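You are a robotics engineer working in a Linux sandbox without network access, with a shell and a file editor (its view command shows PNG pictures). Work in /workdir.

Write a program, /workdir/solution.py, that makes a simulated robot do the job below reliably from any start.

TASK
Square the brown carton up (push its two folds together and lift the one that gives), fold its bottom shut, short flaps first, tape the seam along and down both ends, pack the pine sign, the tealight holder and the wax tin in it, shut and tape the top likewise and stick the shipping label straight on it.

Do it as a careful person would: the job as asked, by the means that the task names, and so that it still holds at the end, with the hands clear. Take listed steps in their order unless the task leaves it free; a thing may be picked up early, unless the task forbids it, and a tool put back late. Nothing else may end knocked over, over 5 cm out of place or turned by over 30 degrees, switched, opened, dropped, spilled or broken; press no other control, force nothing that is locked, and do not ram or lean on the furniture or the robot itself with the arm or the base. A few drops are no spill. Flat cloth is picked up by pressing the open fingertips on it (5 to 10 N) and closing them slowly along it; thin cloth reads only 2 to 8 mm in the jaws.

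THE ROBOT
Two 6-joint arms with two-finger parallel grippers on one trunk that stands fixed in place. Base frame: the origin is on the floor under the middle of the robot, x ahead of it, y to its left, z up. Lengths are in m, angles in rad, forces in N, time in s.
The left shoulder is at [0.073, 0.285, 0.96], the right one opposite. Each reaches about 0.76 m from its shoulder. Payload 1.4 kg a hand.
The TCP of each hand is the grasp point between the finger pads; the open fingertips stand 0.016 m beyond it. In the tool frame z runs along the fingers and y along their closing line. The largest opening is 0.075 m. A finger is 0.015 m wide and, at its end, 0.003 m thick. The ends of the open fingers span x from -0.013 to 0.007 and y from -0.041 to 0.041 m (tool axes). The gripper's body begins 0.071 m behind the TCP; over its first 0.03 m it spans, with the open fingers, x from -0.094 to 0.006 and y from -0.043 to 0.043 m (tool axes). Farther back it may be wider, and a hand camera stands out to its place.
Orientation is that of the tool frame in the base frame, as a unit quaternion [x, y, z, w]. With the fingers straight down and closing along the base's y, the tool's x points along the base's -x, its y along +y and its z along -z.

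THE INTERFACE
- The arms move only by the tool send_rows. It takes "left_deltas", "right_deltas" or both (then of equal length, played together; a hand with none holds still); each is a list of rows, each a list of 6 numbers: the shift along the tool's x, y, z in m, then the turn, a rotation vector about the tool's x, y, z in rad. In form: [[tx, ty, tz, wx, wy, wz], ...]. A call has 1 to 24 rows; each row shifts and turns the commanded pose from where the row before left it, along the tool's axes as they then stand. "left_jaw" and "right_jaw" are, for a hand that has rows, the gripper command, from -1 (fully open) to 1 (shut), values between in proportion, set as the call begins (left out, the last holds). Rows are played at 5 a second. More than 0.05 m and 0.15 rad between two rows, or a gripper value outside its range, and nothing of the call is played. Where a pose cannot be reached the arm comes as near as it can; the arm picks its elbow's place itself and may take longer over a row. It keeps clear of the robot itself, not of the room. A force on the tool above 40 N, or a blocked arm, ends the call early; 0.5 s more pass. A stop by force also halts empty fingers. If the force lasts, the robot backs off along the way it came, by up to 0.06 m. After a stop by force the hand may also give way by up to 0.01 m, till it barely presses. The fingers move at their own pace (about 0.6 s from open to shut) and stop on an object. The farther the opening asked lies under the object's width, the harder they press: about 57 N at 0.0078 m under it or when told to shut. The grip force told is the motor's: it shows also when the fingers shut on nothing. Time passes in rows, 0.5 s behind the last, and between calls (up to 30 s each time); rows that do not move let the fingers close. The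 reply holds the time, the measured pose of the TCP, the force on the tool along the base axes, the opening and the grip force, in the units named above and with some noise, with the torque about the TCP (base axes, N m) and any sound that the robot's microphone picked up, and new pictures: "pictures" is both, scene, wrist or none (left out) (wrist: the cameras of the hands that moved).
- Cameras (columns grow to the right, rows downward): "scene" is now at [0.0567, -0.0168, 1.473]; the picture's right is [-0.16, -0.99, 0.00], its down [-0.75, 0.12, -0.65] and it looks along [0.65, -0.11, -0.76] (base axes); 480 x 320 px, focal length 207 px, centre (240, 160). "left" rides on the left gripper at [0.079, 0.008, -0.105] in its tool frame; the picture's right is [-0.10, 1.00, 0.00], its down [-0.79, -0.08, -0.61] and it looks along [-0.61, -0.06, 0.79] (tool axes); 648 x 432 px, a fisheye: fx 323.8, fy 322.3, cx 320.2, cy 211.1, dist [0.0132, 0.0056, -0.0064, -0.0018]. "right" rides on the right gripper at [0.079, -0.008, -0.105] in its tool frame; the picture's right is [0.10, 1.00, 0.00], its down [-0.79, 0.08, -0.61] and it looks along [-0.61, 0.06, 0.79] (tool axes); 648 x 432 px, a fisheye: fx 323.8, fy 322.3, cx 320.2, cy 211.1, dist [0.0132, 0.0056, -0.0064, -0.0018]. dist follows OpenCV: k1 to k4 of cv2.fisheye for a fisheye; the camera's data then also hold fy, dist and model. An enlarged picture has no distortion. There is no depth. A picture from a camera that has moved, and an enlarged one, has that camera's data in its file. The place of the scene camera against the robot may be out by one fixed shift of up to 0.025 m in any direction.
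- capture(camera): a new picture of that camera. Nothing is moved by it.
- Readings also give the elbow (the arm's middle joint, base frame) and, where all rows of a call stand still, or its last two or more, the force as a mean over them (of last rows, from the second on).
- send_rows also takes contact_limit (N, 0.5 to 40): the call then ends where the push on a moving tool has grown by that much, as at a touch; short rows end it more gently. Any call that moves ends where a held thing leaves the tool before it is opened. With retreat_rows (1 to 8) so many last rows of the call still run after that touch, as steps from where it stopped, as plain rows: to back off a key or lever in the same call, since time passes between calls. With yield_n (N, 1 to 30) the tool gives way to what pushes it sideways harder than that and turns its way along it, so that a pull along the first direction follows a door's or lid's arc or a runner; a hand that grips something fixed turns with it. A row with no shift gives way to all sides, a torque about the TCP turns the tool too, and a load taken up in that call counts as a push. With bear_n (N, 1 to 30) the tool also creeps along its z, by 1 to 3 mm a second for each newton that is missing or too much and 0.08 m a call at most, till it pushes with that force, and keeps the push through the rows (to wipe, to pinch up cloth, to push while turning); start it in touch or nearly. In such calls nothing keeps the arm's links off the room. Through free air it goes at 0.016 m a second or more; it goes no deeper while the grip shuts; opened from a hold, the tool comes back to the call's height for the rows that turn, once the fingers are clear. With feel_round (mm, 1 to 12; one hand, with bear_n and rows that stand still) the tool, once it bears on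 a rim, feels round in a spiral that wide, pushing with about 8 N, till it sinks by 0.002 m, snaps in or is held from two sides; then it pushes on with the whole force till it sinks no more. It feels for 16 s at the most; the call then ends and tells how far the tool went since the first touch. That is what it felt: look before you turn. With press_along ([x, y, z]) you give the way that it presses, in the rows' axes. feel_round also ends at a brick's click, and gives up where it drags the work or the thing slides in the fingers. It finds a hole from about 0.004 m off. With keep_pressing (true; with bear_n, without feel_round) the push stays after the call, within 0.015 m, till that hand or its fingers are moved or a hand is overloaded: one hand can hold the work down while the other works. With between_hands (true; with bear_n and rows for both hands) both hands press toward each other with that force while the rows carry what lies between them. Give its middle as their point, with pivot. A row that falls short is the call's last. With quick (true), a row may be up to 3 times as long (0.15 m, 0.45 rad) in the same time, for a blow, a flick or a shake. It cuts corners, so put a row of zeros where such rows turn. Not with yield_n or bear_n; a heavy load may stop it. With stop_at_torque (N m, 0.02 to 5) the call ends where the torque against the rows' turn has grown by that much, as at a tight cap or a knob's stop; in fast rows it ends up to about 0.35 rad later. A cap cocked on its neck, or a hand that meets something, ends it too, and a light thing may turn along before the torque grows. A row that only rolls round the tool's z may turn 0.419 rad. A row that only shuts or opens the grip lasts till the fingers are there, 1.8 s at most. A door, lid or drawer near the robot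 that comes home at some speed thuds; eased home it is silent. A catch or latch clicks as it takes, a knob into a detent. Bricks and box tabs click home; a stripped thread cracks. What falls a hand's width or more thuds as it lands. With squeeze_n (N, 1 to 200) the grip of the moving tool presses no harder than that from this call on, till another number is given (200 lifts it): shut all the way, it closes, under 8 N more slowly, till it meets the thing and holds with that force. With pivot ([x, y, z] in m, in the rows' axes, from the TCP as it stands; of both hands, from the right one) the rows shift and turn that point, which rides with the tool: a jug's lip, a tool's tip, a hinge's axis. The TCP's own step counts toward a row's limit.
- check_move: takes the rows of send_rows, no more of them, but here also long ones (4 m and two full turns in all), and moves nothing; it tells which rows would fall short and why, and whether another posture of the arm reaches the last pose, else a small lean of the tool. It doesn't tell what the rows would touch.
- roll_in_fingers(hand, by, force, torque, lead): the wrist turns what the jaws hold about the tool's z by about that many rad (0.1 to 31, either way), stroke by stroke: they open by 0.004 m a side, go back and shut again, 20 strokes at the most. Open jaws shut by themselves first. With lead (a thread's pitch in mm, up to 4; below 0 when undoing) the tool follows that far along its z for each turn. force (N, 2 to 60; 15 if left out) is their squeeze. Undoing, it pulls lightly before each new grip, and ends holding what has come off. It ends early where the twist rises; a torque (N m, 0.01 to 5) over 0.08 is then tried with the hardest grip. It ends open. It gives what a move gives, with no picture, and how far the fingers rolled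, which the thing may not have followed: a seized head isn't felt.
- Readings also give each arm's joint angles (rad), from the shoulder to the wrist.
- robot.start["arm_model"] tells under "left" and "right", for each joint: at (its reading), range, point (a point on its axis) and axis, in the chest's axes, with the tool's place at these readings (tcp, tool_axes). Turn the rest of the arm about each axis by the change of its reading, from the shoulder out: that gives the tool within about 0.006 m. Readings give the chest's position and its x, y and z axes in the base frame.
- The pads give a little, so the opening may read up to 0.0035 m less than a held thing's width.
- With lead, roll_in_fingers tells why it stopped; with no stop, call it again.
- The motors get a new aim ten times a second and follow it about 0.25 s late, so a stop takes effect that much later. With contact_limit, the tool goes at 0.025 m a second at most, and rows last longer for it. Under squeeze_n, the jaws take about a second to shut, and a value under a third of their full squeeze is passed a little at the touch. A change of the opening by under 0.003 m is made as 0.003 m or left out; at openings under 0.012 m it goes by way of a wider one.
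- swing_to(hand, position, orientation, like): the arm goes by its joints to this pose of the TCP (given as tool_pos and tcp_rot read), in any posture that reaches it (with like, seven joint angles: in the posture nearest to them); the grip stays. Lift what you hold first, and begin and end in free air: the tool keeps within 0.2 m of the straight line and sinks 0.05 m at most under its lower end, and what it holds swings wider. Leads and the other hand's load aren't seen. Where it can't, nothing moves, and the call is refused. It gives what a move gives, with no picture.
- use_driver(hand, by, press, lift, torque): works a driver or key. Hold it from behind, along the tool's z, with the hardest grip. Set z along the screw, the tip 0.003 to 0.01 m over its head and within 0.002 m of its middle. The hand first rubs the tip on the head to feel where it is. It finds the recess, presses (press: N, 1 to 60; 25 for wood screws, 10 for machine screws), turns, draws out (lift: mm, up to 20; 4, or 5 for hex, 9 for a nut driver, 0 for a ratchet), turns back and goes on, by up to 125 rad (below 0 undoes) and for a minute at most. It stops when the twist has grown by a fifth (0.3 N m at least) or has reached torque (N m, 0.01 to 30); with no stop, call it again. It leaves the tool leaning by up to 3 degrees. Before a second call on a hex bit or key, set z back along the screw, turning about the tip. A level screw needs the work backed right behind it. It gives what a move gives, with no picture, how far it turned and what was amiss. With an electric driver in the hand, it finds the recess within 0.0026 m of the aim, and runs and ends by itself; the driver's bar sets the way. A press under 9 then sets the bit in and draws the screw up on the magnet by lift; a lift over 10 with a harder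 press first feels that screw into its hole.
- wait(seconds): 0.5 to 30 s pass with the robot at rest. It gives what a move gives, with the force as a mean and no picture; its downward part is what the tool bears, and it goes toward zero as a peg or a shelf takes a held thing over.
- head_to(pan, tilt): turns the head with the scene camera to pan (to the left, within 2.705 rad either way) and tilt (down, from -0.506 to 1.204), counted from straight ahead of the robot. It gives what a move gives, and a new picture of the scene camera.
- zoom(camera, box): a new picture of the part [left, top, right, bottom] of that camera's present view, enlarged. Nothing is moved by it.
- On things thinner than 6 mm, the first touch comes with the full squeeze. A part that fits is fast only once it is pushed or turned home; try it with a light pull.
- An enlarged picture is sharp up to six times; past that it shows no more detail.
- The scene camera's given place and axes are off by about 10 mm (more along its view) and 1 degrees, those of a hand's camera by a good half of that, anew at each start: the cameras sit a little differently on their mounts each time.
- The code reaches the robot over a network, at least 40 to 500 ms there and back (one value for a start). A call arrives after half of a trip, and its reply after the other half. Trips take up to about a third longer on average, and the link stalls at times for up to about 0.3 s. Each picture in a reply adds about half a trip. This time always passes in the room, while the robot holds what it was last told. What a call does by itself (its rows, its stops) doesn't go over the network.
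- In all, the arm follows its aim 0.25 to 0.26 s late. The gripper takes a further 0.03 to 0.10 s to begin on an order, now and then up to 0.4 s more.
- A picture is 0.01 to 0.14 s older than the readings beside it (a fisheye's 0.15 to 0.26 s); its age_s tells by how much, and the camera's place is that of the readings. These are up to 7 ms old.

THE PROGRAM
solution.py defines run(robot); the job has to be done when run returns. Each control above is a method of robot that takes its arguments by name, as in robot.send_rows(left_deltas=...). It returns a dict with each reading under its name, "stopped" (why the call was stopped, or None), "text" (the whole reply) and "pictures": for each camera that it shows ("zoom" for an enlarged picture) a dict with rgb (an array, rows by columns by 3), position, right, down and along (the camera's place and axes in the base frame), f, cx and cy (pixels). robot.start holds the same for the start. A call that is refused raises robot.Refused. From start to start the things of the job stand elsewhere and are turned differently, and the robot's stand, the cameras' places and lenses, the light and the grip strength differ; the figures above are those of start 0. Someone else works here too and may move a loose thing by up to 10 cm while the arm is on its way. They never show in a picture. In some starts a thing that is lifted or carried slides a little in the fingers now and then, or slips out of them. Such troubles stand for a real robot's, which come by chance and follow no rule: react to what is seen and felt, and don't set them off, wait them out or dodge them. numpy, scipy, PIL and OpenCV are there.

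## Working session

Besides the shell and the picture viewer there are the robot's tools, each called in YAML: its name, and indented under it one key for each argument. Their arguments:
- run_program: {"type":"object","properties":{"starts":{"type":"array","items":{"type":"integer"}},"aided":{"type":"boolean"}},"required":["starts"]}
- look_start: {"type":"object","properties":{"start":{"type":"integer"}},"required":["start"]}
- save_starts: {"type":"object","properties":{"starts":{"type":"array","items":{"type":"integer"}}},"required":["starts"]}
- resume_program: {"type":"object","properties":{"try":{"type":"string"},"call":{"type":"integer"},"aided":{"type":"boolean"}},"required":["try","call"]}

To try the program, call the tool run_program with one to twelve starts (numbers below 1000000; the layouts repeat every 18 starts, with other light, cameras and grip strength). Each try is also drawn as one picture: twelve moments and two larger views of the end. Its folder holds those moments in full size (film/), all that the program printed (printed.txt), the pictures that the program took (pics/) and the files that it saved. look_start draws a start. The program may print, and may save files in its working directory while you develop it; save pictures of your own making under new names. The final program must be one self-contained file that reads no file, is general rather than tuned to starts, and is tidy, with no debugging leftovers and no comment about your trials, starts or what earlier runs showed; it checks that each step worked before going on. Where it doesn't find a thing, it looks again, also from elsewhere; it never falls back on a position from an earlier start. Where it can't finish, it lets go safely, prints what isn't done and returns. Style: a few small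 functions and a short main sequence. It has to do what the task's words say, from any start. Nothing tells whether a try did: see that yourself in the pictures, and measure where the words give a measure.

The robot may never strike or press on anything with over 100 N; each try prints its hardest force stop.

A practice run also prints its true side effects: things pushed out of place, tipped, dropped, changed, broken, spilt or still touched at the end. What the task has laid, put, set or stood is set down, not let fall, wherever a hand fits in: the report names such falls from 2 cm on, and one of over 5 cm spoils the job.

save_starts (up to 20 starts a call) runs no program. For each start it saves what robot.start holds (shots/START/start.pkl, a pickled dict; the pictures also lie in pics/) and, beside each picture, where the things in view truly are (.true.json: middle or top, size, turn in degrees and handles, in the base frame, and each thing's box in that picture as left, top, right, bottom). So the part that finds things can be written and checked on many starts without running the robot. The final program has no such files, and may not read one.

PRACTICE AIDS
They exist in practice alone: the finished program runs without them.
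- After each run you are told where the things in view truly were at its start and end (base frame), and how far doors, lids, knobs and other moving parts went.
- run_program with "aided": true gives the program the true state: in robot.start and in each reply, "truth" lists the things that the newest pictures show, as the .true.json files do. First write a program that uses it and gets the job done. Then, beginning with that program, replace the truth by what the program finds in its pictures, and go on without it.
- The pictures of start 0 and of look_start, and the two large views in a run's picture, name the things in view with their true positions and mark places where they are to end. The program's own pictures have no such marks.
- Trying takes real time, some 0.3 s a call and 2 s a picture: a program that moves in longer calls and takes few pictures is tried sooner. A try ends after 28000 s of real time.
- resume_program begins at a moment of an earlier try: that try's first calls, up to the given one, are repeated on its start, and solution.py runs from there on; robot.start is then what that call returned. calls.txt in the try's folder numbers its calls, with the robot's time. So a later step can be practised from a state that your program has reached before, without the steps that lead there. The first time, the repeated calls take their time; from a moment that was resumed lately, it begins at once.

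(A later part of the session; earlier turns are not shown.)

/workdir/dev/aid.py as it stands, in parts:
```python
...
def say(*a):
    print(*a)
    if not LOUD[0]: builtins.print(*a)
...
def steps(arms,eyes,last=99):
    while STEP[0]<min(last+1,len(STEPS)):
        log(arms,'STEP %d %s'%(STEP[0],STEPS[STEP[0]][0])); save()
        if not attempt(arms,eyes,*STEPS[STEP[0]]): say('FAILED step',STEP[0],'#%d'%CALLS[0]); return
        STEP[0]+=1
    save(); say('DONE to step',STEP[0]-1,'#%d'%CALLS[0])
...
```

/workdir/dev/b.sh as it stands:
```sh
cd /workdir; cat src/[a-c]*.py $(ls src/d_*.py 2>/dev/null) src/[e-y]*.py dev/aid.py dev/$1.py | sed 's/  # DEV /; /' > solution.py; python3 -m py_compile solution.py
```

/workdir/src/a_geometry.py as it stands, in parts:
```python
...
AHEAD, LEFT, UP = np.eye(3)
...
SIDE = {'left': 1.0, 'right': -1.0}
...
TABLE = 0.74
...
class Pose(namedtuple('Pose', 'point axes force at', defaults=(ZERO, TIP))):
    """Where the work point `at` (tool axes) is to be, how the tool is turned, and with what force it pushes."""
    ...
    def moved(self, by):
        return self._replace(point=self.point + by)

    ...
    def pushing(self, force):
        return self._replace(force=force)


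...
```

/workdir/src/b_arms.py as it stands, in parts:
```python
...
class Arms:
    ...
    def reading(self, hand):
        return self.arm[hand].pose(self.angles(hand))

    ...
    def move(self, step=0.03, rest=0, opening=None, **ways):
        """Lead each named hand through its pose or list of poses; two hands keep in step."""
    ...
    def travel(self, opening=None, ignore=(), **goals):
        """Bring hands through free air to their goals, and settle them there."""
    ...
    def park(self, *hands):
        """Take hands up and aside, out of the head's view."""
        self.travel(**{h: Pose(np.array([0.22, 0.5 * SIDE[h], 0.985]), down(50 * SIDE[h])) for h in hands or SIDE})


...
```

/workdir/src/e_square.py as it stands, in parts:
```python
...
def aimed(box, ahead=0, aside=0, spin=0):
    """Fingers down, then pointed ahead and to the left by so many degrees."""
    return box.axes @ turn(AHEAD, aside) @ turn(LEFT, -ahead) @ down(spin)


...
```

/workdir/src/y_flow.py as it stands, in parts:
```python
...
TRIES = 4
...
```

```bash
cd /workdir && cat > dev/m1.py <<'E'
TRACE=set(); SHOW='zoom'; TRIES=2
def touches(arms,eyes):
    b=eyes.box._replace(yaw=0)
    for h in SIDE:
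        r=[]
        for ahead,aside in ((8,0),(10,-45*SIDE[h]),(40,0)):
            p=Pose(b.foot+(0.05*AHEAD+0.05*LEFT if h=='left' else 0.05*AHEAD-0.2*LEFT),aimed(b,ahead,aside))
            arms.travel(opening=0,**{h:p.moved(0.04*UP)}); arms.move(step=0.006,rest=3,**{h:[p.moved(0.008*UP),p.moved(0.004*UP).pushing(-5*UP)]})
            tcp,R=arms.reading(h); r.append(round(1000*(min((tcp+R@[x,y,0.016])[2] for x in (-0.007,0.001) for y in (-0.003,0.003))-TABLE),1)); arms.move(**{h:p.moved(0.04*UP)})
        say('touch',h,*r); arms.park(h)
def main(arms,eyes):
    steps(arms,eyes,0); touches(arms,eyes); steps(arms,eyes,7)
E
sh dev/b.sh m1
```

```text
(no output)
```

run_program:
  starts: [3,7,14,16]
  aided: true

```text
start 3: the program ran to its end; ended at 450 s after 234 calls; force stops 0; side effects: order carton left bottom is still touched; order carton right bottom is still touched; picture: runs/145_start3/film.png
truly, at the start (base frame, m): pine sign middle [0.529, -0.335, 0.764], turned -68.0 degrees; brown carton inside top [0.348, 0.069, 0.818], turned -96.0 degrees; tealight holder middle [0.433, -0.423, 0.775], turned -74.0 degrees; wax tin middle [0.399, -0.331, 0.769], turned -70.0 degrees; shipping label middle [0.569, 0.495, 0.83], turned -93.0 degrees; brown carton back bottom flap middle [0.289, -0.076, 0.751], turned to 0.0 degrees (shut 90.0, open 0.0); brown carton left bottom flap middle [0.311, 0.103, 0.748], turned to 0.0 degrees (shut 90.0, open 0.0); brown carton front bottom flap middle [0.304, 0.074, 0.742], turned to 0.0 degrees (shut 90.0, open 0.0); brown carton back wall middle [0.378, -0.084, 0.751], turned to 178.0 degrees (shut 90.0, open 0.0); brown carton left wall middle [0.396, 0.095, 0.748], turned to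 2.0 degrees (shut 90.0, open 0.0); brown carton back top flap middle [0.466, -0.093, 0.751], turned to 0.0 degrees (shut 90.0, open 0.0); brown carton left top flap middle [0.48, 0.086, 0.748], turned to 0.0 degrees (shut 90.0, open 0.0); brown carton front top flap middle [0.481, 0.056, 0.742], turned to 0.0 degrees (shut 90.0, open 0.0); red work board middle [0.463, -0.359, 0.747], turned -70.0 degrees; carton leaflet middle [0.689, 0.014, 0.873], turned -91.0 degrees; red tape gun middle [0.491, 0.358, 0.784], turned -3.0 degrees
truly, at the end (base frame, m): brown carton middle [0.4, 0.166, 0.867], turned -66.0 degrees; pine sign middle [0.529, -0.335, 0.764], turned -68.0 degrees; brown carton inside top [0.47, 0.197, 0.911], turned -66.0 degrees; tealight holder middle [0.433, -0.423, 0.775], turned -74.0 degrees; wax tin middle [0.399, -0.331, 0.769], turned -70.0 degrees; shipping label middle [0.569, 0.495, 0.83], turned -93.0 degrees; brown carton left bottom flap middle [0.432, 0.28, 0.951], turned to -4.9 degrees (shut 90.0, open 0.0); brown carton right bottom flap middle [0.518, 0.087, 0.952], turned to 7.9 degrees (shut 90.0, open 0.0); brown carton right wall middle [0.519, 0.081, 0.867], turned to 75.4 degrees (shut 90.0, open 0.0); brown carton left wall middle [0.432, 0.277, 0.866], turned to 75.4 degrees (shut 90.0, open 0.0); brown carton front bottom flap middle [0.4, 0.166, 0.956], turned to 0.1 degrees (shut 90.0, open 0.0); brown carton back bottom flap middle [0.553, 0.193, 0.956], turned to -3.1 degrees (shut 90.0, open 0.0); brown carton right top flap middle [0.518, 0.082, 0.782], turned to 1.3 degrees (shut 90.0, open 0.0); brown carton back wall middle [0.551, 0.192, 0.867], turned to 104.6 degrees (shut 90.0, open 0.0); brown carton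 left top flap middle [0.433, 0.274, 0.782], turned to 3.7 degrees (shut 90.0, open 0.0); brown carton front top flap middle [0.4, 0.166, 0.778], turned to 0.8 degrees (shut 90.0, open 0.0)
truly, parts that move: brown carton back bottom flap turns from 90 (shut) to 0 (open) degrees: 0 at the start, -11.8 to 0.6 on the way, -3.1 at the end; brown carton left bottom flap turns from 90 (shut) to 0 (open) degrees: 0 at the start, -5.3 to 2.3 on the way, -4.9 at the end; brown carton front bottom flap turns from 90 (shut) to 0 (open) degrees: 0 at the start, -0.1 to 0.2 on the way, 0.1 at the end; brown carton back wall turns from 90 (shut) to 0 (open) degrees: 178 at the start, 45 to 178 on the way, 104.6 at the end; brown carton left wall turns from 90 (shut) to 0 (open) degrees: 2 at the start, 2 to 135 on the way, 75.4 at the end; brown carton back top flap turns from 90 (shut) to 0 (open) degrees: 0 at the start, -0.5 to 1.4 on the way, -0.2 at the end; brown carton left top flap turns from 90 (shut) to 0 (open) degrees: 0 at the start, -0.4 to 3.7 on the way, 3.7 at the end; brown carton front top flap turns from 90 (shut) to 0 (open) degrees: 0 at the start, 0 to 1.2 on the way, 0.8 at the end
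DONE to step 0 #103
touch left 9.9 6.9 12.1
touch right 9.2 6.8 10.4
#212 T ease_bottom>ease_short_flaps>carton>find_carton: the carton is not found
#232 T ease_bottom>ease_short_flaps: a short flap is not between the fingers
FAILED step 4 #233

start 7: the program ran to its end; ended at 597 s after 330 calls; force stops 0; side effects: tape gun is still touched; picture: runs/145_start7/film.png
truly, at the start (base frame, m): pine sign middle [0.495, -0.566, 0.764], turned 175.0 degrees; brown carton inside top [0.409, -0.025, 0.818], turned -86.0 degrees; tealight holder middle [0.461, -0.44, 0.775], turned 169.0 degrees; wax tin middle [0.558, -0.453, 0.769], turned 173.0 degrees; shipping label middle [0.563, 0.333, 0.83], turned -93.0 degrees; brown carton left bottom flap middle [0.367, 0.003, 0.748], turned to 0.0 degrees (shut 90.0, open 0.0); brown carton front bottom flap middle [0.365, -0.028, 0.742], turned to 0.0 degrees (shut 90.0, open 0.0); brown carton left wall middle [0.452, 0.008, 0.748], turned to 2.0 degrees (shut 90.0, open 0.0); red tape gun middle [0.484, 0.197, 0.784], turned -3.0 degrees; brown carton back bottom flap middle [0.375, -0.177, 0.751], turned to 0.0 degrees (shut 90.0, open 0.0); brown carton left top flap middle [0.537, 0.014, 0.748], turned to 0.0 degrees (shut 90.0, open 0.0); brown carton front top flap middle [0.543, -0.016, 0.742], turned to 0.0 degrees (shut 90.0, open 0.0); brown carton right bottom flap middle [0.381, -0.207, 0.744], turned to -0.0 degrees (shut 90.0, open 0.0); brown carton back wall middle [0.464, -0.171, 0.751], turned to 178.0 degrees (shut 90.0, open 0.0); black work board middle [0.494, 0.264, 0.747], turned -93.0 degrees; red work board middle [0.504, -0.496, 0.747], turned 173.0 degrees
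truly, at the end (base frame, m): brown carton middle [0.292, 0.056, 0.866], turned -136.0 degrees; pine sign middle [0.495, -0.566, 0.764], turned 175.0 degrees; tealight holder middle [0.461, -0.44, 0.775], turned 169.0 degrees; shipping label middle [0.563, 0.333, 0.83], turned -93.0 degrees; red tape gun middle [0.396, 0.054, 1.19], turned -132.0 degrees; brown carton right bottom flap middle [0.296, -0.049, 0.91], turned to 94.5 degrees (shut 90.0, open 0.0); brown carton back bottom flap middle [0.375, -0.035, 0.94], turned to 53.3 degrees (shut 90.0, open 0.0); brown carton right wall middle [0.268, -0.075, 0.866], turned to 88.1 degrees (shut 90.0, open 0.0); brown carton back wall middle [0.396, -0.057, 0.866], turned to 91.9 degrees (shut 90.0, open 0.0); brown carton front bottom flap middle [0.313, 0.035, 0.94], turned to 52.0 degrees (shut 90.0, open 0.0); brown carton left bottom flap middle [0.393, 0.048, 0.911], turned to 92.5 degrees (shut 90.0, open 0.0); brown carton right top flap middle [0.268, -0.075, 0.781], turned to -0.2 degrees (shut 90.0, open 0.0); brown carton back top flap middle [0.397, -0.058, 0.778], turned to -1.0 degrees (shut 90.0, open 0.0); brown carton left wall middle [0.421, 0.074, 0.866], turned to 88.1 degrees (shut 90.0, open 0.0); brown carton front top flap middle [0.296, 0.052, 0.777], turned to 8.1 degrees (shut 90.0, open 0.0); brown carton left top flap middle [0.421, 0.073, 0.781], turned to 1.4 degrees (shut 90.0, open 0.0)
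truly, parts that move: brown carton left bottom flap turns from 90 (shut) to 0 (open) degrees: 0 at the start, -43.8 to 172 on the way, 92.5 at the end; brown carton front bottom flap turns from 90 (shut) to 0 (open) degrees: 0 at the start, 0 to 90.4 on the way, 52 at the end; brown carton left wall turns from 90 (shut) to 0 (open) degrees: 2 at the start, 2 to 135 on the way, 88.1 at the end; brown carton back bottom flap turns from 90 (shut) to 0 (open) degrees: 0 at the start, -11.2 to 90.6 on the way, 53.3 at the end; brown carton left top flap turns from 90 (shut) to 0 (open) degrees: 0 at the start, 0 to 1.9 on the way, 1.4 at the end; brown carton front top flap turns from 90 (shut) to 0 (open) degrees: 0 at the start, -0.8 to 20 on the way, 8.1 at the end; brown carton right bottom flap turns from 90 (shut) to 0 (open) degrees: -0 at the start, -43.6 to 172 on the way, 94.5 at the end; brown carton back wall turns from 90 (shut) to 0 (open) degrees: 178 at the start, 45 to 178 on the way, 91.9 at the end
DONE to step 0 #104
touch left 6.8 5.0 8.8
touch right 5.4 3.3 6.6
#255 T seal>fold_long_flaps: the long flaps are not shut
#328 T seal: the tack does not hold
FAILED step 6 #329

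start 14: the program ran to its end; ended at 308 s after 153 calls; force stops 0; side effects: none; picture: runs/145_start14/film.png
truly, at the start (base frame, m): pine sign middle [0.267, -0.421, 0.764], turned 57.0 degrees; brown carton inside top [0.285, -0.005, 0.818], turned -90.0 degrees; tealight holder middle [0.394, -0.45, 0.775], turned 51.0 degrees; wax tin middle [0.337, -0.53, 0.769], turned 55.0 degrees; shipping label middle [0.405, 0.357, 0.83], turned -90.0 degrees; brown carton left bottom flap middle [0.245, 0.025, 0.748], turned to 0.0 degrees (shut 90.0, open 0.0); brown carton left wall middle [0.33, 0.025, 0.748], turned to 2.0 degrees (shut 90.0, open 0.0); brown carton front bottom flap middle [0.241, -0.005, 0.742], turned to 0.0 degrees (shut 90.0, open 0.0); brown carton left top flap middle [0.415, 0.025, 0.748], turned to 0.0 degrees (shut 90.0, open 0.0); brown carton front top flap middle [0.419, -0.005, 0.742], turned to 0.0 degrees (shut 90.0, open 0.0); brown carton right bottom flap middle [0.245, -0.185, 0.744], turned to -0.0 degrees (shut 90.0, open 0.0); brown carton back bottom flap middle [0.241, -0.155, 0.751], turned to 0.0 degrees (shut 90.0, open 0.0); red tape gun middle [0.333, 0.217, 0.784], turned 0.0 degrees; brown carton back wall middle [0.33, -0.155, 0.751], turned to 178.0 degrees (shut 90.0, open 0.0); red work board middle [0.324, -0.462, 0.747], turned 55.0 degrees; brown carton back top flap middle [0.419, -0.155, 0.751], turned to 0.0 degrees (shut 90.0, open 0.0)
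truly, at the end (base frame, m): pine sign middle [0.267, -0.421, 0.764], turned 57.0 degrees; brown carton inside top [0.289, -0.011, 0.818], turned -89.0 degrees; tealight holder middle [0.394, -0.45, 0.775], turned 51.0 degrees; wax tin middle [0.337, -0.53, 0.769], turned 55.0 degrees; shipping label middle [0.405, 0.357, 0.83], turned -90.0 degrees; red tape gun middle [0.333, 0.217, 0.784], turned 0.0 degrees; black work board middle [0.34, 0.285, 0.747], turned -90.0 degrees; brown carton left bottom flap middle [0.248, 0.018, 0.748], turned to 0.0 degrees (shut 90.0, open 0.0); brown carton left wall middle [0.333, 0.02, 0.748], turned to 2.0 degrees (shut 90.0, open 0.0); brown carton front bottom flap middle [0.245, -0.012, 0.742], turned to 0.0 degrees (shut 90.0, open 0.0); label feeder middle [0.431, 0.357, 0.792], turned -90.0 degrees; brown carton left top flap middle [0.418, 0.022, 0.748], turned to 0.0 degrees (shut 90.0, open 0.0); brown carton front top flap middle [0.422, -0.008, 0.742], turned to 0.1 degrees (shut 90.0, open 0.0); red work board middle [0.324, -0.462, 0.747], turned 55.0 degrees; brown carton back bottom flap middle [0.248, -0.162, 0.751], turned to 0.0 degrees (shut 90.0, open 0.0); brown carton back wall middle [0.337, -0.16, 0.751], turned to 178.0 degrees (shut 90.0, open 0.0)
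truly, parts that move: brown carton left bottom flap turns from 90 (shut) to 0 (open) degrees: 0 at the start, 0 to 0 on the way, 0 at the end; brown carton left wall turns from 90 (shut) to 0 (open) degrees: 2 at the start, 2 to 2 on the way, 2 at the end; brown carton front bottom flap turns from 90 (shut) to 0 (open) degrees: 0 at the start, 0 to 0 on the way, 0 at the end; brown carton left top flap turns from 90 (shut) to 0 (open) degrees: 0 at the start, 0 to 0 on the way, 0 at the end; brown carton front top flap turns from 90 (shut) to 0 (open) degrees: 0 at the start, 0 to 0.1 on the way, 0.1 at the end; brown carton right bottom flap turns from 90 (shut) to 0 (open) degrees: -0 at the start, -0 to -0 on the way, -0 at the end; brown carton back bottom flap turns from 90 (shut) to 0 (open) degrees: 0 at the start, 0 to 0 on the way, 0 at the end; brown carton back wall turns from 90 (shut) to 0 (open) degrees: 178 at the start, 178 to 178 on the way, 178 at the end
DONE to step 0 #109
touch left 10.6 8.4 12.2
touch right 11.3 9.7 13.2
#135 T move_gun>pick_gun>play: the arm was stopped: out of reach
#151 T move_gun>pick_gun>play: the arm was stopped: out of reach
FAILED step 1 #152

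start 16: the program ran to its end; ended at 240 s after 123 calls; force stops 0; side effects: order carton back is still touched; picture: runs/145_start16/film.png
truly, at the start (base frame, m): pine sign middle [0.4, -0.382, 0.764], turned 99.0 degrees; brown carton inside top [0.244, 0.075, 0.818], turned -77.0 degrees; tealight holder middle [0.512, -0.317, 0.775], turned 93.0 degrees; wax tin middle [0.525, -0.415, 0.769], turned 97.0 degrees; shipping label middle [0.441, 0.447, 0.83], turned -85.0 degrees; brown carton left wall middle [0.28, 0.115, 0.748], turned to 2.0 degrees (shut 90.0, open 0.0); brown carton left top flap middle [0.363, 0.134, 0.748], turned to 0.0 degrees (shut 90.0, open 0.0); brown carton front top flap middle [0.374, 0.106, 0.742], turned to 0.0 degrees (shut 90.0, open 0.0); brown carton left bottom flap middle [0.197, 0.095, 0.748], turned to 0.0 degrees (shut 90.0, open 0.0); brown carton front bottom flap middle [0.201, 0.065, 0.742], turned to 0.0 degrees (shut 90.0, open 0.0); brown carton back wall middle [0.322, -0.06, 0.751], turned to 178.0 degrees (shut 90.0, open 0.0); brown carton back top flap middle [0.408, -0.04, 0.751], turned to 0.0 degrees (shut 90.0, open 0.0); brown carton back bottom flap middle [0.235, -0.081, 0.751], turned to 0.0 degrees (shut 90.0, open 0.0); red tape gun middle [0.382, 0.302, 0.784], turned 5.0 degrees; carton leaflet middle [0.578, -0.021, 0.873], turned -90.0 degrees; black work board middle [0.382, 0.37, 0.747], turned -85.0 degrees
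truly, at the end (base frame, m): pine sign middle [0.4, -0.382, 0.764], turned 99.0 degrees; brown carton inside top [0.256, 0.07, 0.822], turned -77.0 degrees; tealight holder middle [0.512, -0.317, 0.775], turned 93.0 degrees; wax tin middle [0.525, -0.415, 0.769], turned 97.0 degrees; shipping label middle [0.441, 0.447, 0.83], turned -85.0 degrees; brown carton back wall middle [0.333, -0.064, 0.749], turned to 178.0 degrees (shut 90.0, open 0.0); brown carton right bottom flap middle [0.256, -0.112, 0.742], turned to 0.0 degrees (shut 90.0, open 0.0); brown carton back bottom flap middle [0.246, -0.084, 0.749], turned to 0.0 degrees (shut 90.0, open 0.0); brown carton back top flap middle [0.419, -0.044, 0.749], turned to 0.0 degrees (shut 90.0, open 0.0); brown carton front bottom flap middle [0.213, 0.063, 0.745], turned to 0.0 degrees (shut 90.0, open 0.0); brown carton front top flap middle [0.386, 0.102, 0.746], turned to 0.1 degrees (shut 90.0, open 0.0); brown carton left wall middle [0.293, 0.112, 0.753], turned to 2.0 degrees (shut 90.0, open 0.0); brown carton left bottom flap middle [0.21, 0.093, 0.753], turned to 0.0 degrees (shut 90.0, open 0.0); brown carton left top flap middle [0.375, 0.131, 0.753], turned to 0.1 degrees (shut 90.0, open 0.0); carton leaflet middle [0.578, -0.021, 0.873], turned -90.0 degrees; red work board middle [0.469, -0.373, 0.747], turned 97.0 degrees
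truly, parts that move: brown carton left wall turns from 90 (shut) to 0 (open) degrees: 2 at the start, 2 to 2 on the way, 2 at the end; brown carton left top flap turns from 90 (shut) to 0 (open) degrees: 0 at the start, 0 to 0.3 on the way, 0.1 at the end; brown carton front top flap turns from 90 (shut) to 0 (open) degrees: 0 at the start, 0 to 0.1 on the way, 0.1 at the end; brown carton left bottom flap turns from 90 (shut) to 0 (open) degrees: 0 at the start, 0 to 0 on the way, 0 at the end; brown carton front bottom flap turns from 90 (shut) to 0 (open) degrees: 0 at the start, 0 to 0 on the way, 0 at the end; brown carton back wall turns from 90 (shut) to 0 (open) degrees: 178 at the start, 178 to 178 on the way, 178 at the end; brown carton back top flap turns from 90 (shut) to 0 (open) degrees: 0 at the start, 0 to 0 on the way, 0 at the end; brown carton back bottom flap turns from 90 (shut) to 0 (open) degrees: 0 at the start, 0 to 0 on the way, 0 at the end
DONE to step 0 #103
touch left 12.2 9.0 14.1
#122 TROUBLE the arm was stopped: out of reach
```

```bash
cd /workdir && wc -l src/*.py dev/aid.py && cat src/a_geometry.py src/b_arms.py
```

```text
   101 src/a_geometry.py
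   323 src/b_arms.py
   105 src/c_things.py
   218 src/d_eyes.py
   157 src/d_find.py
    80 src/d_gauge.py
   183 src/d_head.py
   144 src/e_square.py
   176 src/f_turn.py
   131 src/g_flaps.py
   152 src/h_tape.py
    79 src/i_pack.py
    94 src/j_label.py
    70 src/y_flow.py
   193 dev/aid.py
  2206 total
"""Square up a flat carton, close and tape its bottom, pack it, close and tape its top, and label it."""
import contextlib
import functools
import itertools
import re
from collections import namedtuple

import cv2
import numpy as np
from scipy.optimize import least_squares
from scipy.spatial.transform import Rotation as Rot

# ---------------------------------------------------------------- geometry

AHEAD, LEFT, UP = np.eye(3)
ZERO = np.zeros(3)
SIDE = {'left': 1.0, 'right': -1.0}
OTHER = {'left': 'right', 'right': 'left'}
TABLE = 0.74
BOARD = TABLE + 0.015
TIP = np.array([-0.003, 0.0, 0.016])


class Trouble(Exception):
    """A step did not go as planned."""


def expect(holds, what):
    if not holds:
        raise Trouble(what)


def norm(v):
    return np.linalg.norm(v, axis=-1)


def unit(v):
    return np.asarray(v, float) / norm(v)[..., None]


def cos(degrees):
    return np.cos(np.radians(degrees))


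def sin(degrees):
    return np.sin(np.radians(degrees))


def wrap(degrees, period=360):
    return (degrees + period / 2) % period - period / 2


def turn(axis, degrees):
    return Rot.from_rotvec(unit(axis) * np.radians(degrees)).as_matrix()


def yawed(degrees):
    c, s = cos(degrees), sin(degrees)
    return np.array([[c, -s, 0], [s, c, 0], [0, 0, 1]])


def yaw_of(v):
    return np.degrees(np.arctan2(v[1], v[0]))


def frame(z, x):
    """Axes with the given z, and with x as near to the given x as can be."""
    z = unit(z)
    x = unit(x - z * (x @ z))
    return np.column_stack([x, np.cross(z, x), z])


def on_table(point):
    return np.array([point[0], point[1], TABLE])


class Pose(namedtuple('Pose', 'point axes force at', defaults=(ZERO, TIP))):
    """Where the work point `at` (tool axes) is to be, how the tool is turned, and with what force it pushes."""

    @property
    def tcp(self):
        return self.point - self.axes @ self.at

    def moved(self, by):
        return self._replace(point=self.point + by)

    def back(self, by):
        return self.moved(-by * self.axes[:, 2])

    def pushing(self, force):
        return self._replace(force=force)


class Block(namedtuple('Block', 'middle axes half')):
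    """A thing's bounding box."""

    def gap(self, points):
        out = np.abs((points - self.middle) @ self.axes) - self.half
        return norm(np.maximum(out, 0)) + np.minimum(out.max(-1), 0)


# ---------------------------------------------------------------- the arms

LOW = np.array([-2.5, -1.536, 0.3, -1.536, -1.536, -2.059])
HIGH = np.array([2.5, 2.059, 3.054, 1.536, 1.536, 2.059])
DRAG = np.array([0.005, 0.016, 0.019, 0.02, 0.018, 0.013])
STIFFNESS = np.array([80.0, 80, 80, 10, 10, 10])
PLATE = Block(np.array([-0.04, 0, 0.875]), np.eye(3), np.array([0.2, 0.42, 0.022]))
PALM = [(x, y, -0.085, 0.016) for x in (-0.08, -0.044, -0.008) for y in (-0.035, 0, 0.035)]
PALM += [(0.085, 0, -0.112, 0.022), (0.04, 0, -0.12, 0.01), (-0.044, 0, -0.11, 0.03), (-0.044, 0, -0.166, 0.03)]
FINGER = np.array([(-0.044, 0.034, -0.068, 0.014), (-0.032, 0.021, -0.046, 0.014), (-0.018, 0.008, -0.022, 0.011)])
BODY_BALLS = 11 + len(PALM) + 2 * len(FINGER) + 2


# How far each arm's six joints and its shoulder are from what the robot takes them to be; see Eyes.gauge_arms.
AS_TOLD = np.zeros(9)
FAULTS = dict.fromkeys(SIDE, AS_TOLD)


def shoulder(hand, fault):
    return fault[6:] + [0.06, 0.3 * SIDE[hand], 0.96]


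def chain(hand, q, fault=None):
    """The tool's place and axes, and points along the arm, for the motors' angles q."""
    fault = FAULTS[hand] if fault is None else fault
    yaw, lift, elbow, pitch, side, roll = np.moveaxis(q + fault[:6], -1, 0)[..., None]
    out = np.cos(yaw) * AHEAD + np.sin(yaw) * LEFT

    def ray(angle):
        return np.cos(angle) * out + np.sin(angle) * UP

    fore = np.pi / 2 - lift - elbow
    points = [shoulder(hand, fault) + 0.02 * out]
    for length, angle in ((0.264, fore + elbow), (0.06, fore + np.pi / 2), (0.245, fore), (0.074, fore - pitch)):
        points.append(points[-1] + length * ray(angle))
    z = np.cos(side) * ray(fore - pitch) + np.sin(side) * np.cross(UP, out)
    under = ray(fore - pitch - np.pi / 2)
    x = np.cos(roll) * under + np.sin(roll) * np.cross(z, under)
    return points[-1] + 0.044 * x + 0.1662 * z, np.stack([x, np.cross(z, x), z], -1), points


def solve(hand, tcp, axes, fault=None):
    """The motors' angles for a pose, and by how much the tightest joint keeps within its range."""
    fault = FAULTS[hand] if fault is None else fault
    x, z = axes[..., 0], axes[..., 2]
    w = tcp - 0.1662 * z - 0.044 * x - shoulder(hand, fault)
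    out = unit(w * [1, 1, 0])
    side = np.arcsin(np.clip((z * np.cross(UP, out)).sum(-1), -1, 1))
    dip = np.arctan2(-z[..., 2], (z * out).sum(-1))
    r, h = norm(w[..., :2]) - 0.02 - 0.074 * np.cos(dip), w[..., 2] + 0.074 * np.sin(dip)
    a, b, d = 0.264, np.hypot(0.245, 0.06), np.hypot(r, h)
    upper = np.arctan2(h, r) + np.arccos(np.clip((a * a + d * d - b * b) / (2 * a * d), -1, 1))
    fore = np.arctan2(h - a * np.sin(upper), r - a * np.cos(upper)) - np.arctan2(0.06, 0.245)
    under = -np.sin(dip)[..., None] * out - np.cos(dip)[..., None] * UP
    roll = np.arctan2((x * np.cross(z, under)).sum(-1), (x * under).sum(-1))
    q = np.stack([np.arctan2(w[..., 1], w[..., 0]), np.pi / 2 - upper, upper - fore, dip + fore, side, roll], -1) - fault[:6]
    return q, np.minimum(np.minimum(q - LOW, HIGH - q).min(-1), 10 * (a + b - d))


def joints(hand, poses):
    return solve(hand, np.array([p.tcp for p in poses]), np.array([p.axes for p in poses]))


def jacobian(hand, q, at):
    tcp, axes, _ = chain(hand, q + 1e-4 * np.eye(7, 6))
    points = tcp + axes @ at
    return (points[:6] - points[6]) / 1e-4


def sag(hand, q):
    """How far the joints hang below their motors, by their play and under the arm's weight."""
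    tcp, axes, (root, elbow, bend, wrist, knuckle) = chain(hand, q + 1e-4 * np.eye(7, 6))
    energy = (7.4 * (root + elbow) + 4.9 * (bend + wrist) + 3.9 * (wrist + knuckle) + 7.8 * (tcp + axes @ [-0.035, 0, -0.105])) @ UP
    torque = (energy[6] - energy[:6]) / 1e-4
    return 0.06 * torque / STIFFNESS + 0.004 * np.tanh(torque / 0.1)


def balls(hand, q, opening=0.0, held=()):
    """Balls (x, y, z, radius) that fill the arm, the hand and what it holds, all but the fingertips."""
    tcp, axes, (root, elbow, bend, wrist, knuckle) = chain(hand, q)
    fingers = [(FINGER + [0, opening / 2, 0, 0]) * [1, k, 1, 1] for k in (-1, 1)]
    tool = np.vstack([PALM, *fingers, np.reshape(held, (-1, 4))])
    links = [(root, elbow, k, 0.042) for k in (0.4, 0.7, 1)] + [(bend, wrist, k / 6, 0.037) for k in range(7)]
    links += [(wrist, knuckle, 0.6, 0.042)]
    middles = np.concatenate([np.stack([a + k * (b - a) for a, b, k, _ in links], -2),
                              tcp[..., None, :] + tool[:, :3] @ np.swapaxes(axes, -1, -2)], -2)
    radii = np.broadcast_to([link[3] for link in links] + list(tool[:, 3]), middles.shape[:-1])
    return np.concatenate([middles, radii[..., None]], -1)


def apart(a, b):
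    a, b = a[..., :, None, :], b[..., None, :, :]
    return (norm(a[..., :3] - b[..., :3]) - a[..., 3] - b[..., 3]).min((-1, -2))


class Arm:
    """One soft arm. It is led ahead of its joints' friction and bent by the force that is wanted."""

    def __init__(self, name, q):
        self.name = name
        self.opening = 0.075
        self.take()
        self.restart(q)

    def pose(self, q):
        return chain(self.name, q + sag(self.name, q))[:2]

    def restart(self, q, sure=False):
        tcp, axes = self.pose(q)
        self.command, self.aim, self.sure = chain(self.name, q, AS_TOLD)[:2], Pose(tcp + axes @ TIP, axes), sure
        self.lead, self.bias = np.zeros(6), ZERO

    def take(self, held=(), weight=0.0, weight_at=ZERO, origin=None):
        """Note the load, as balls in the tool's axes, and the pose in which it was taken."""
        self.held, self.weight, self.weight_at, self.origin = held, weight, weight_at, origin

    def balls(self, q):
        tips = [(-0.003, k * self.opening / 2, 0.008, 0.01) for k in (-1, 1)]
        return balls(self.name, q, self.opening, [*tips, *self.held])

    def row(self, aim):
        """Step the command toward aim, and give that step as a row."""
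        before, q = joints(self.name, [self.aim, aim])[0]
        self.aim, self.lead = aim, np.clip(self.lead + 8 * (q - before), -DRAG, DRAG)
        torque = jacobian(self.name, q, aim.at) @ aim.force + self.weight * jacobian(self.name, q, self.weight_at) @ UP
        q = solve(self.name, aim.tcp + self.bias, aim.axes)[0] - sag(self.name, q) + self.lead + torque / STIFFNESS
        tcp, axes, _ = chain(self.name, np.clip(q, LOW + 0.02, HIGH - 0.02), AS_TOLD)
        p, R = self.command
        shift, spin = R.T @ (tcp - p), Rot.from_matrix(R.T @ axes).as_rotvec()
        k = 1 / max(1, norm(shift) / 0.049, norm(spin) / 0.148)
        self.command = p + k * R @ shift, R @ Rot.from_rotvec(k * spin).as_matrix()
        return [float(k * v) for v in (*shift, *spin)]


def between(a, b, k):
    start = a.tcp + a.axes @ b.at
    spin = Rot.from_matrix(a.axes.T @ b.axes).as_rotvec()
    return Pose(start + k * (b.point - start), a.axes @ Rot.from_rotvec(k * spin).as_matrix(),
                a.force + k * (b.force - a.force), b.at)


def row_count(a, b, step):
    shift = norm(a.tcp + a.axes @ b.at - b.point) / step
    spin = Rot.from_matrix(a.axes.T @ b.axes).magnitude() / min(0.13, 0.06 + 3 * step)
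    return int(np.ceil(max(1, shift, spin, norm(b.force - a.force) / 2.5) - 1e-6))


class Arms:
    """Both arms, the newest readings, and the things that the arms have to keep clear of."""

    def __init__(self, robot):
        self.robot, self.reply, self.things, self.heard = robot, robot.start, {}, set()
        self.arm = {hand: Arm(hand, self.angles(hand)) for hand in SIDE}
        self.chance = np.random.default_rng(0)

    def angles(self, hand):
        return solve(hand, np.array(self.reply[hand + '_tool_pos']), Rot.from_quat(self.reply[hand + '_tcp_rot']).as_matrix(), AS_TOLD)[0]

    def reading(self, hand):
        return self.arm[hand].pose(self.angles(hand))

    def aim(self, hand):
        return self.arm[hand].aim

    def where(self, hand, at=None):
        tcp, axes = self.reading(hand)
        return tcp + axes @ (self.aim(hand).at if at is None else at)

    def lag(self, hand):
        return self.aim(hand).point - self.where(hand)

    def gap(self, hand):
        return self.reply[hand + '_finger_gap']

    def body(self, hand):
        return self.arm[hand].balls(self.angles(hand))

    def move(self, step=0.03, rest=0, opening=None, **ways):
        """Lead each named hand through its pose or list of poses; two hands keep in step."""
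        ways, aims = {h: [self.aim(h)] + ([w] if isinstance(w, Pose) else list(w)) for h, w in ways.items()}, []
        for i in range(1, min(map(len, ways.values()))):
            count = max(row_count(w[i - 1], w[i], step) for w in ways.values())
            aims += [{hand: between(w[i - 1], w[i], (k + 1) / count) for hand, w in ways.items()} for k in range(count)]
        aims += aims[-1:] * rest
        jaws = {} if opening is None else opening if isinstance(opening, dict) else dict.fromkeys(ways, opening)
        for hand, width in jaws.items():
            self.arm[hand].opening = width
        while aims:
            aims = aims[self.play(aims[:24], jaws):]

    def play(self, aims, jaws):
        """Send one row for each of the aims, and tell how many were played. That open fingers lose touch is no trouble."""
        arms = [self.arm[hand] for hand in aims[0]]
        self.reply = self.robot.send_rows(**{arm.name + '_deltas': [arm.row(aim[arm.name]) for aim in aims] for arm in arms},
                                          **{hand + '_jaw': 1 - width / 0.0375 for hand, width in jaws.items()})
        self.heard.update(re.findall(r'\w+', ' '.join(re.findall(r'^heard.*', self.reply['text'], re.M))))
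        if not self.reply['stopped'] and 'out of reach' not in self.reply['text']:
            return len(aims)
        lost = re.search(r'row (\d+) \((\w+) hand\): the held thing left', self.reply['stopped'] or '')
        if lost and lost[2] in SIDE and self.arm[lost[2]].opening > 0:
            for arm in arms:
                arm.command, arm.aim = chain(arm.name, self.angles(arm.name), AS_TOLD)[:2], aims[:int(lost[1])][-1][arm.name]
            return int(lost[1])
        for arm in arms:
            arm.restart(self.angles(arm.name))
        raise Trouble('the arm was stopped: ' + (self.reply['stopped'] or 'out of reach'))

    def grip(self, **openings):
        self.move(rest=4, opening=openings, **{hand: self.aim(hand) for hand in openings})

    def trim(self, hand, *directions):
        """Make up for what the hand lags behind its aim, in all directions or in the given ones."""
        lag, arm = self.lag(hand), self.arm[hand]
        arm.bias = np.clip(arm.bias + 0.8 * (sum(d * (d @ lag) for d in directions) if directions else lag), -0.03, 0.03)

    def reach(self, step=0.012, **poses):
        """Move hands through free air to their poses, and make up for what they fall short."""
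        self.move(step=step, rest=1, **poses)
        for _ in range(2):
            if max(norm(self.lag(hand)) for hand in poses) < 0.005:
                return
            for hand in poses:
                self.trim(hand)
            self.move(rest=2, **poses)

    def clearance(self, body, ignore=()):
        middles, radii = body[..., :3], body[..., 3]
        gaps = [thing.gap(middles) for name, thing in self.things.items() if name not in ignore]
        gaps = np.min([middles[..., 2] - TABLE, PLATE.gap(middles), *gaps], 0) - radii
        return np.minimum(gaps.min(-1), apart(body[..., :2, :], body[..., 11:, :]))

    def room(self, ignore=(), opening=0.0, **ways):
        """How much room (m) the arms have in the tightest of these poses; a joint near its end counts as tight."""
        rooms, bodies = [], []
        for hand, poses in ways.items():
            q, margin = joints(hand, poses)
            width = opening.get(hand, 0.0) if isinstance(opening, dict) else opening
            bodies.append(balls(hand, q, width, self.arm[hand].held))
            rooms += [margin.min() / 6, self.clearance(bodies[-1], ignore).min()]
        return min(rooms + [apart(*bodies).min() + 0.01] if len(bodies) == 2 else rooms)

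    def route(self, hand, goal, other, ignore):
        """Joint angles along a smooth way to goal that keeps clear of the things and of the other arm's way."""
        arm, t = self.arm[hand], np.linspace(0, 1, len(other))[:, None]
        a, b = np.clip(joints(hand, [arm.aim, goal])[0], LOW, HIGH)

        def way(bends):
            return np.clip(a + t * (b - a) + 3 * t * (1 - t) * ((1 - t) * bends[:, :1] + t * bends[:, 1:]), LOW, HIGH)

        def shortfall(bends):
            body = arm.balls(way(bends))
            gaps = np.minimum(self.clearance(body, ignore), apart(body[..., 5::2, :], other[..., 5::2, :]) - 0.015)
            need = np.minimum(gaps[0, 0] + 0.12 * t.T, gaps[0, -1] + 0.12 * (1 - t.T))
            return np.maximum(np.minimum(need, 0.03) - gaps, 0).max(1)

        raised = np.array([joints(hand, [pose.back(0.02).moved(by * UP) for pose in (arm.aim, goal)])[0] for by in (0.05, 0.12)])
        tries = np.concatenate([np.zeros((1, 2, 6)), raised - [(2 * a + b) / 3, (a + 2 * b) / 3]])
        for spread in (0.35, 0.35, 0.25, 0.25, 0.15, 0.15, 0.1, 0.1):
            best = tries[None, np.argmin(100 * shortfall(tries) + 0.2 * norm(tries).sum(1))]
            if shortfall(best)[0] < 0.002:
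                break
            tries = np.concatenate([best, best + spread * self.chance.normal(size=(100, 2, 6))])
        return way(best)[0]

    def travel(self, opening=None, ignore=(), **goals):
        """Bring hands through free air to their goals, and settle them there."""
        for hand in goals:
            if not self.arm[hand].sure:
                self.resume(hand)
        bodies, ways = {hand: np.repeat(self.body(hand)[None], 17, 0) for hand in SIDE}, {}
        for hand, goal in goals.items():
            ways[hand] = self.route(hand, goal, bodies[OTHER[hand]], ignore)
            bodies[hand] = self.arm[hand].balls(ways[hand])
            self.arm[hand].bias = ZERO
        stride = max(np.abs(np.diff(q, axis=0)).max() for q in ways.values())
        every = max(k for k in (1, 2, 4) if k == 1 or k * stride < 0.12)
        for hand, q in ways.items():
            tcp, axes, _ = chain(hand, q[every:-1:every])
            ways[hand] = [Pose(p, R, ZERO, ZERO) for p, R in zip(tcp, axes)] + [goals[hand]]
        self.move(step=0.045, rest=1, opening=opening, **ways)
        for hand in goals:
            self.trim(hand)

    def resume(self, hand):
        """Tell the arm its pose anew, as the command is not known after a stop."""
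        q = np.clip(self.angles(hand), LOW + 0.02, HIGH - 0.02)
        tcp, axes, _ = chain(hand, q, AS_TOLD)
        with contextlib.suppress(self.robot.Refused):
            self.reply = self.robot.swing_to(hand=hand, position=tcp.tolist(), orientation=Rot.from_matrix(axes).as_quat().tolist())
            self.arm[hand].restart(q, sure=True)

    def withdraw(self, *hands, by=0.04):
        """Ease off, and draw the fingers back and up out of the work."""
        aims = {hand: self.aim(hand).pushing(ZERO) for hand in hands}
        self.move(step=0.015, **{hand: [aim, aim.back(by).moved(0.4 * by * UP)] for hand, aim in aims.items()})

    def set_down(self, hand, pose, opening):
        self.travel(**{hand: pose.moved(0.03 * UP)})
        self.move(step=0.006, rest=1, **{hand: pose.moved(-0.004 * UP)})
        self.arm[hand].take()
        self.move(**{hand: pose})
        self.grip(**{hand: opening})
        self.move(step=0.02, **{hand: pose.back(0.08)})

    def park(self, *hands):
        """Take hands up and aside, out of the head's view."""
        self.travel(**{h: Pose(np.array([0.22, 0.5 * SIDE[h], 0.985]), down(50 * SIDE[h])) for h in hands or SIDE})


def down(yaw=0.0):
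    """Fingers straight down, the hand's camera on the side that is nearest at yaw 0."""
    return yawed(yaw) @ np.diag([-1.0, 1, -1])


def in_step(*moments):
    return {hand: [moment[hand] for moment in moments] for hand in moments[0]}


def best(score, *choices):
    """The combination of choices that scores highest; of equals, the first."""
    return max(itertools.product(*choices), key=lambda c: score(*c))
```

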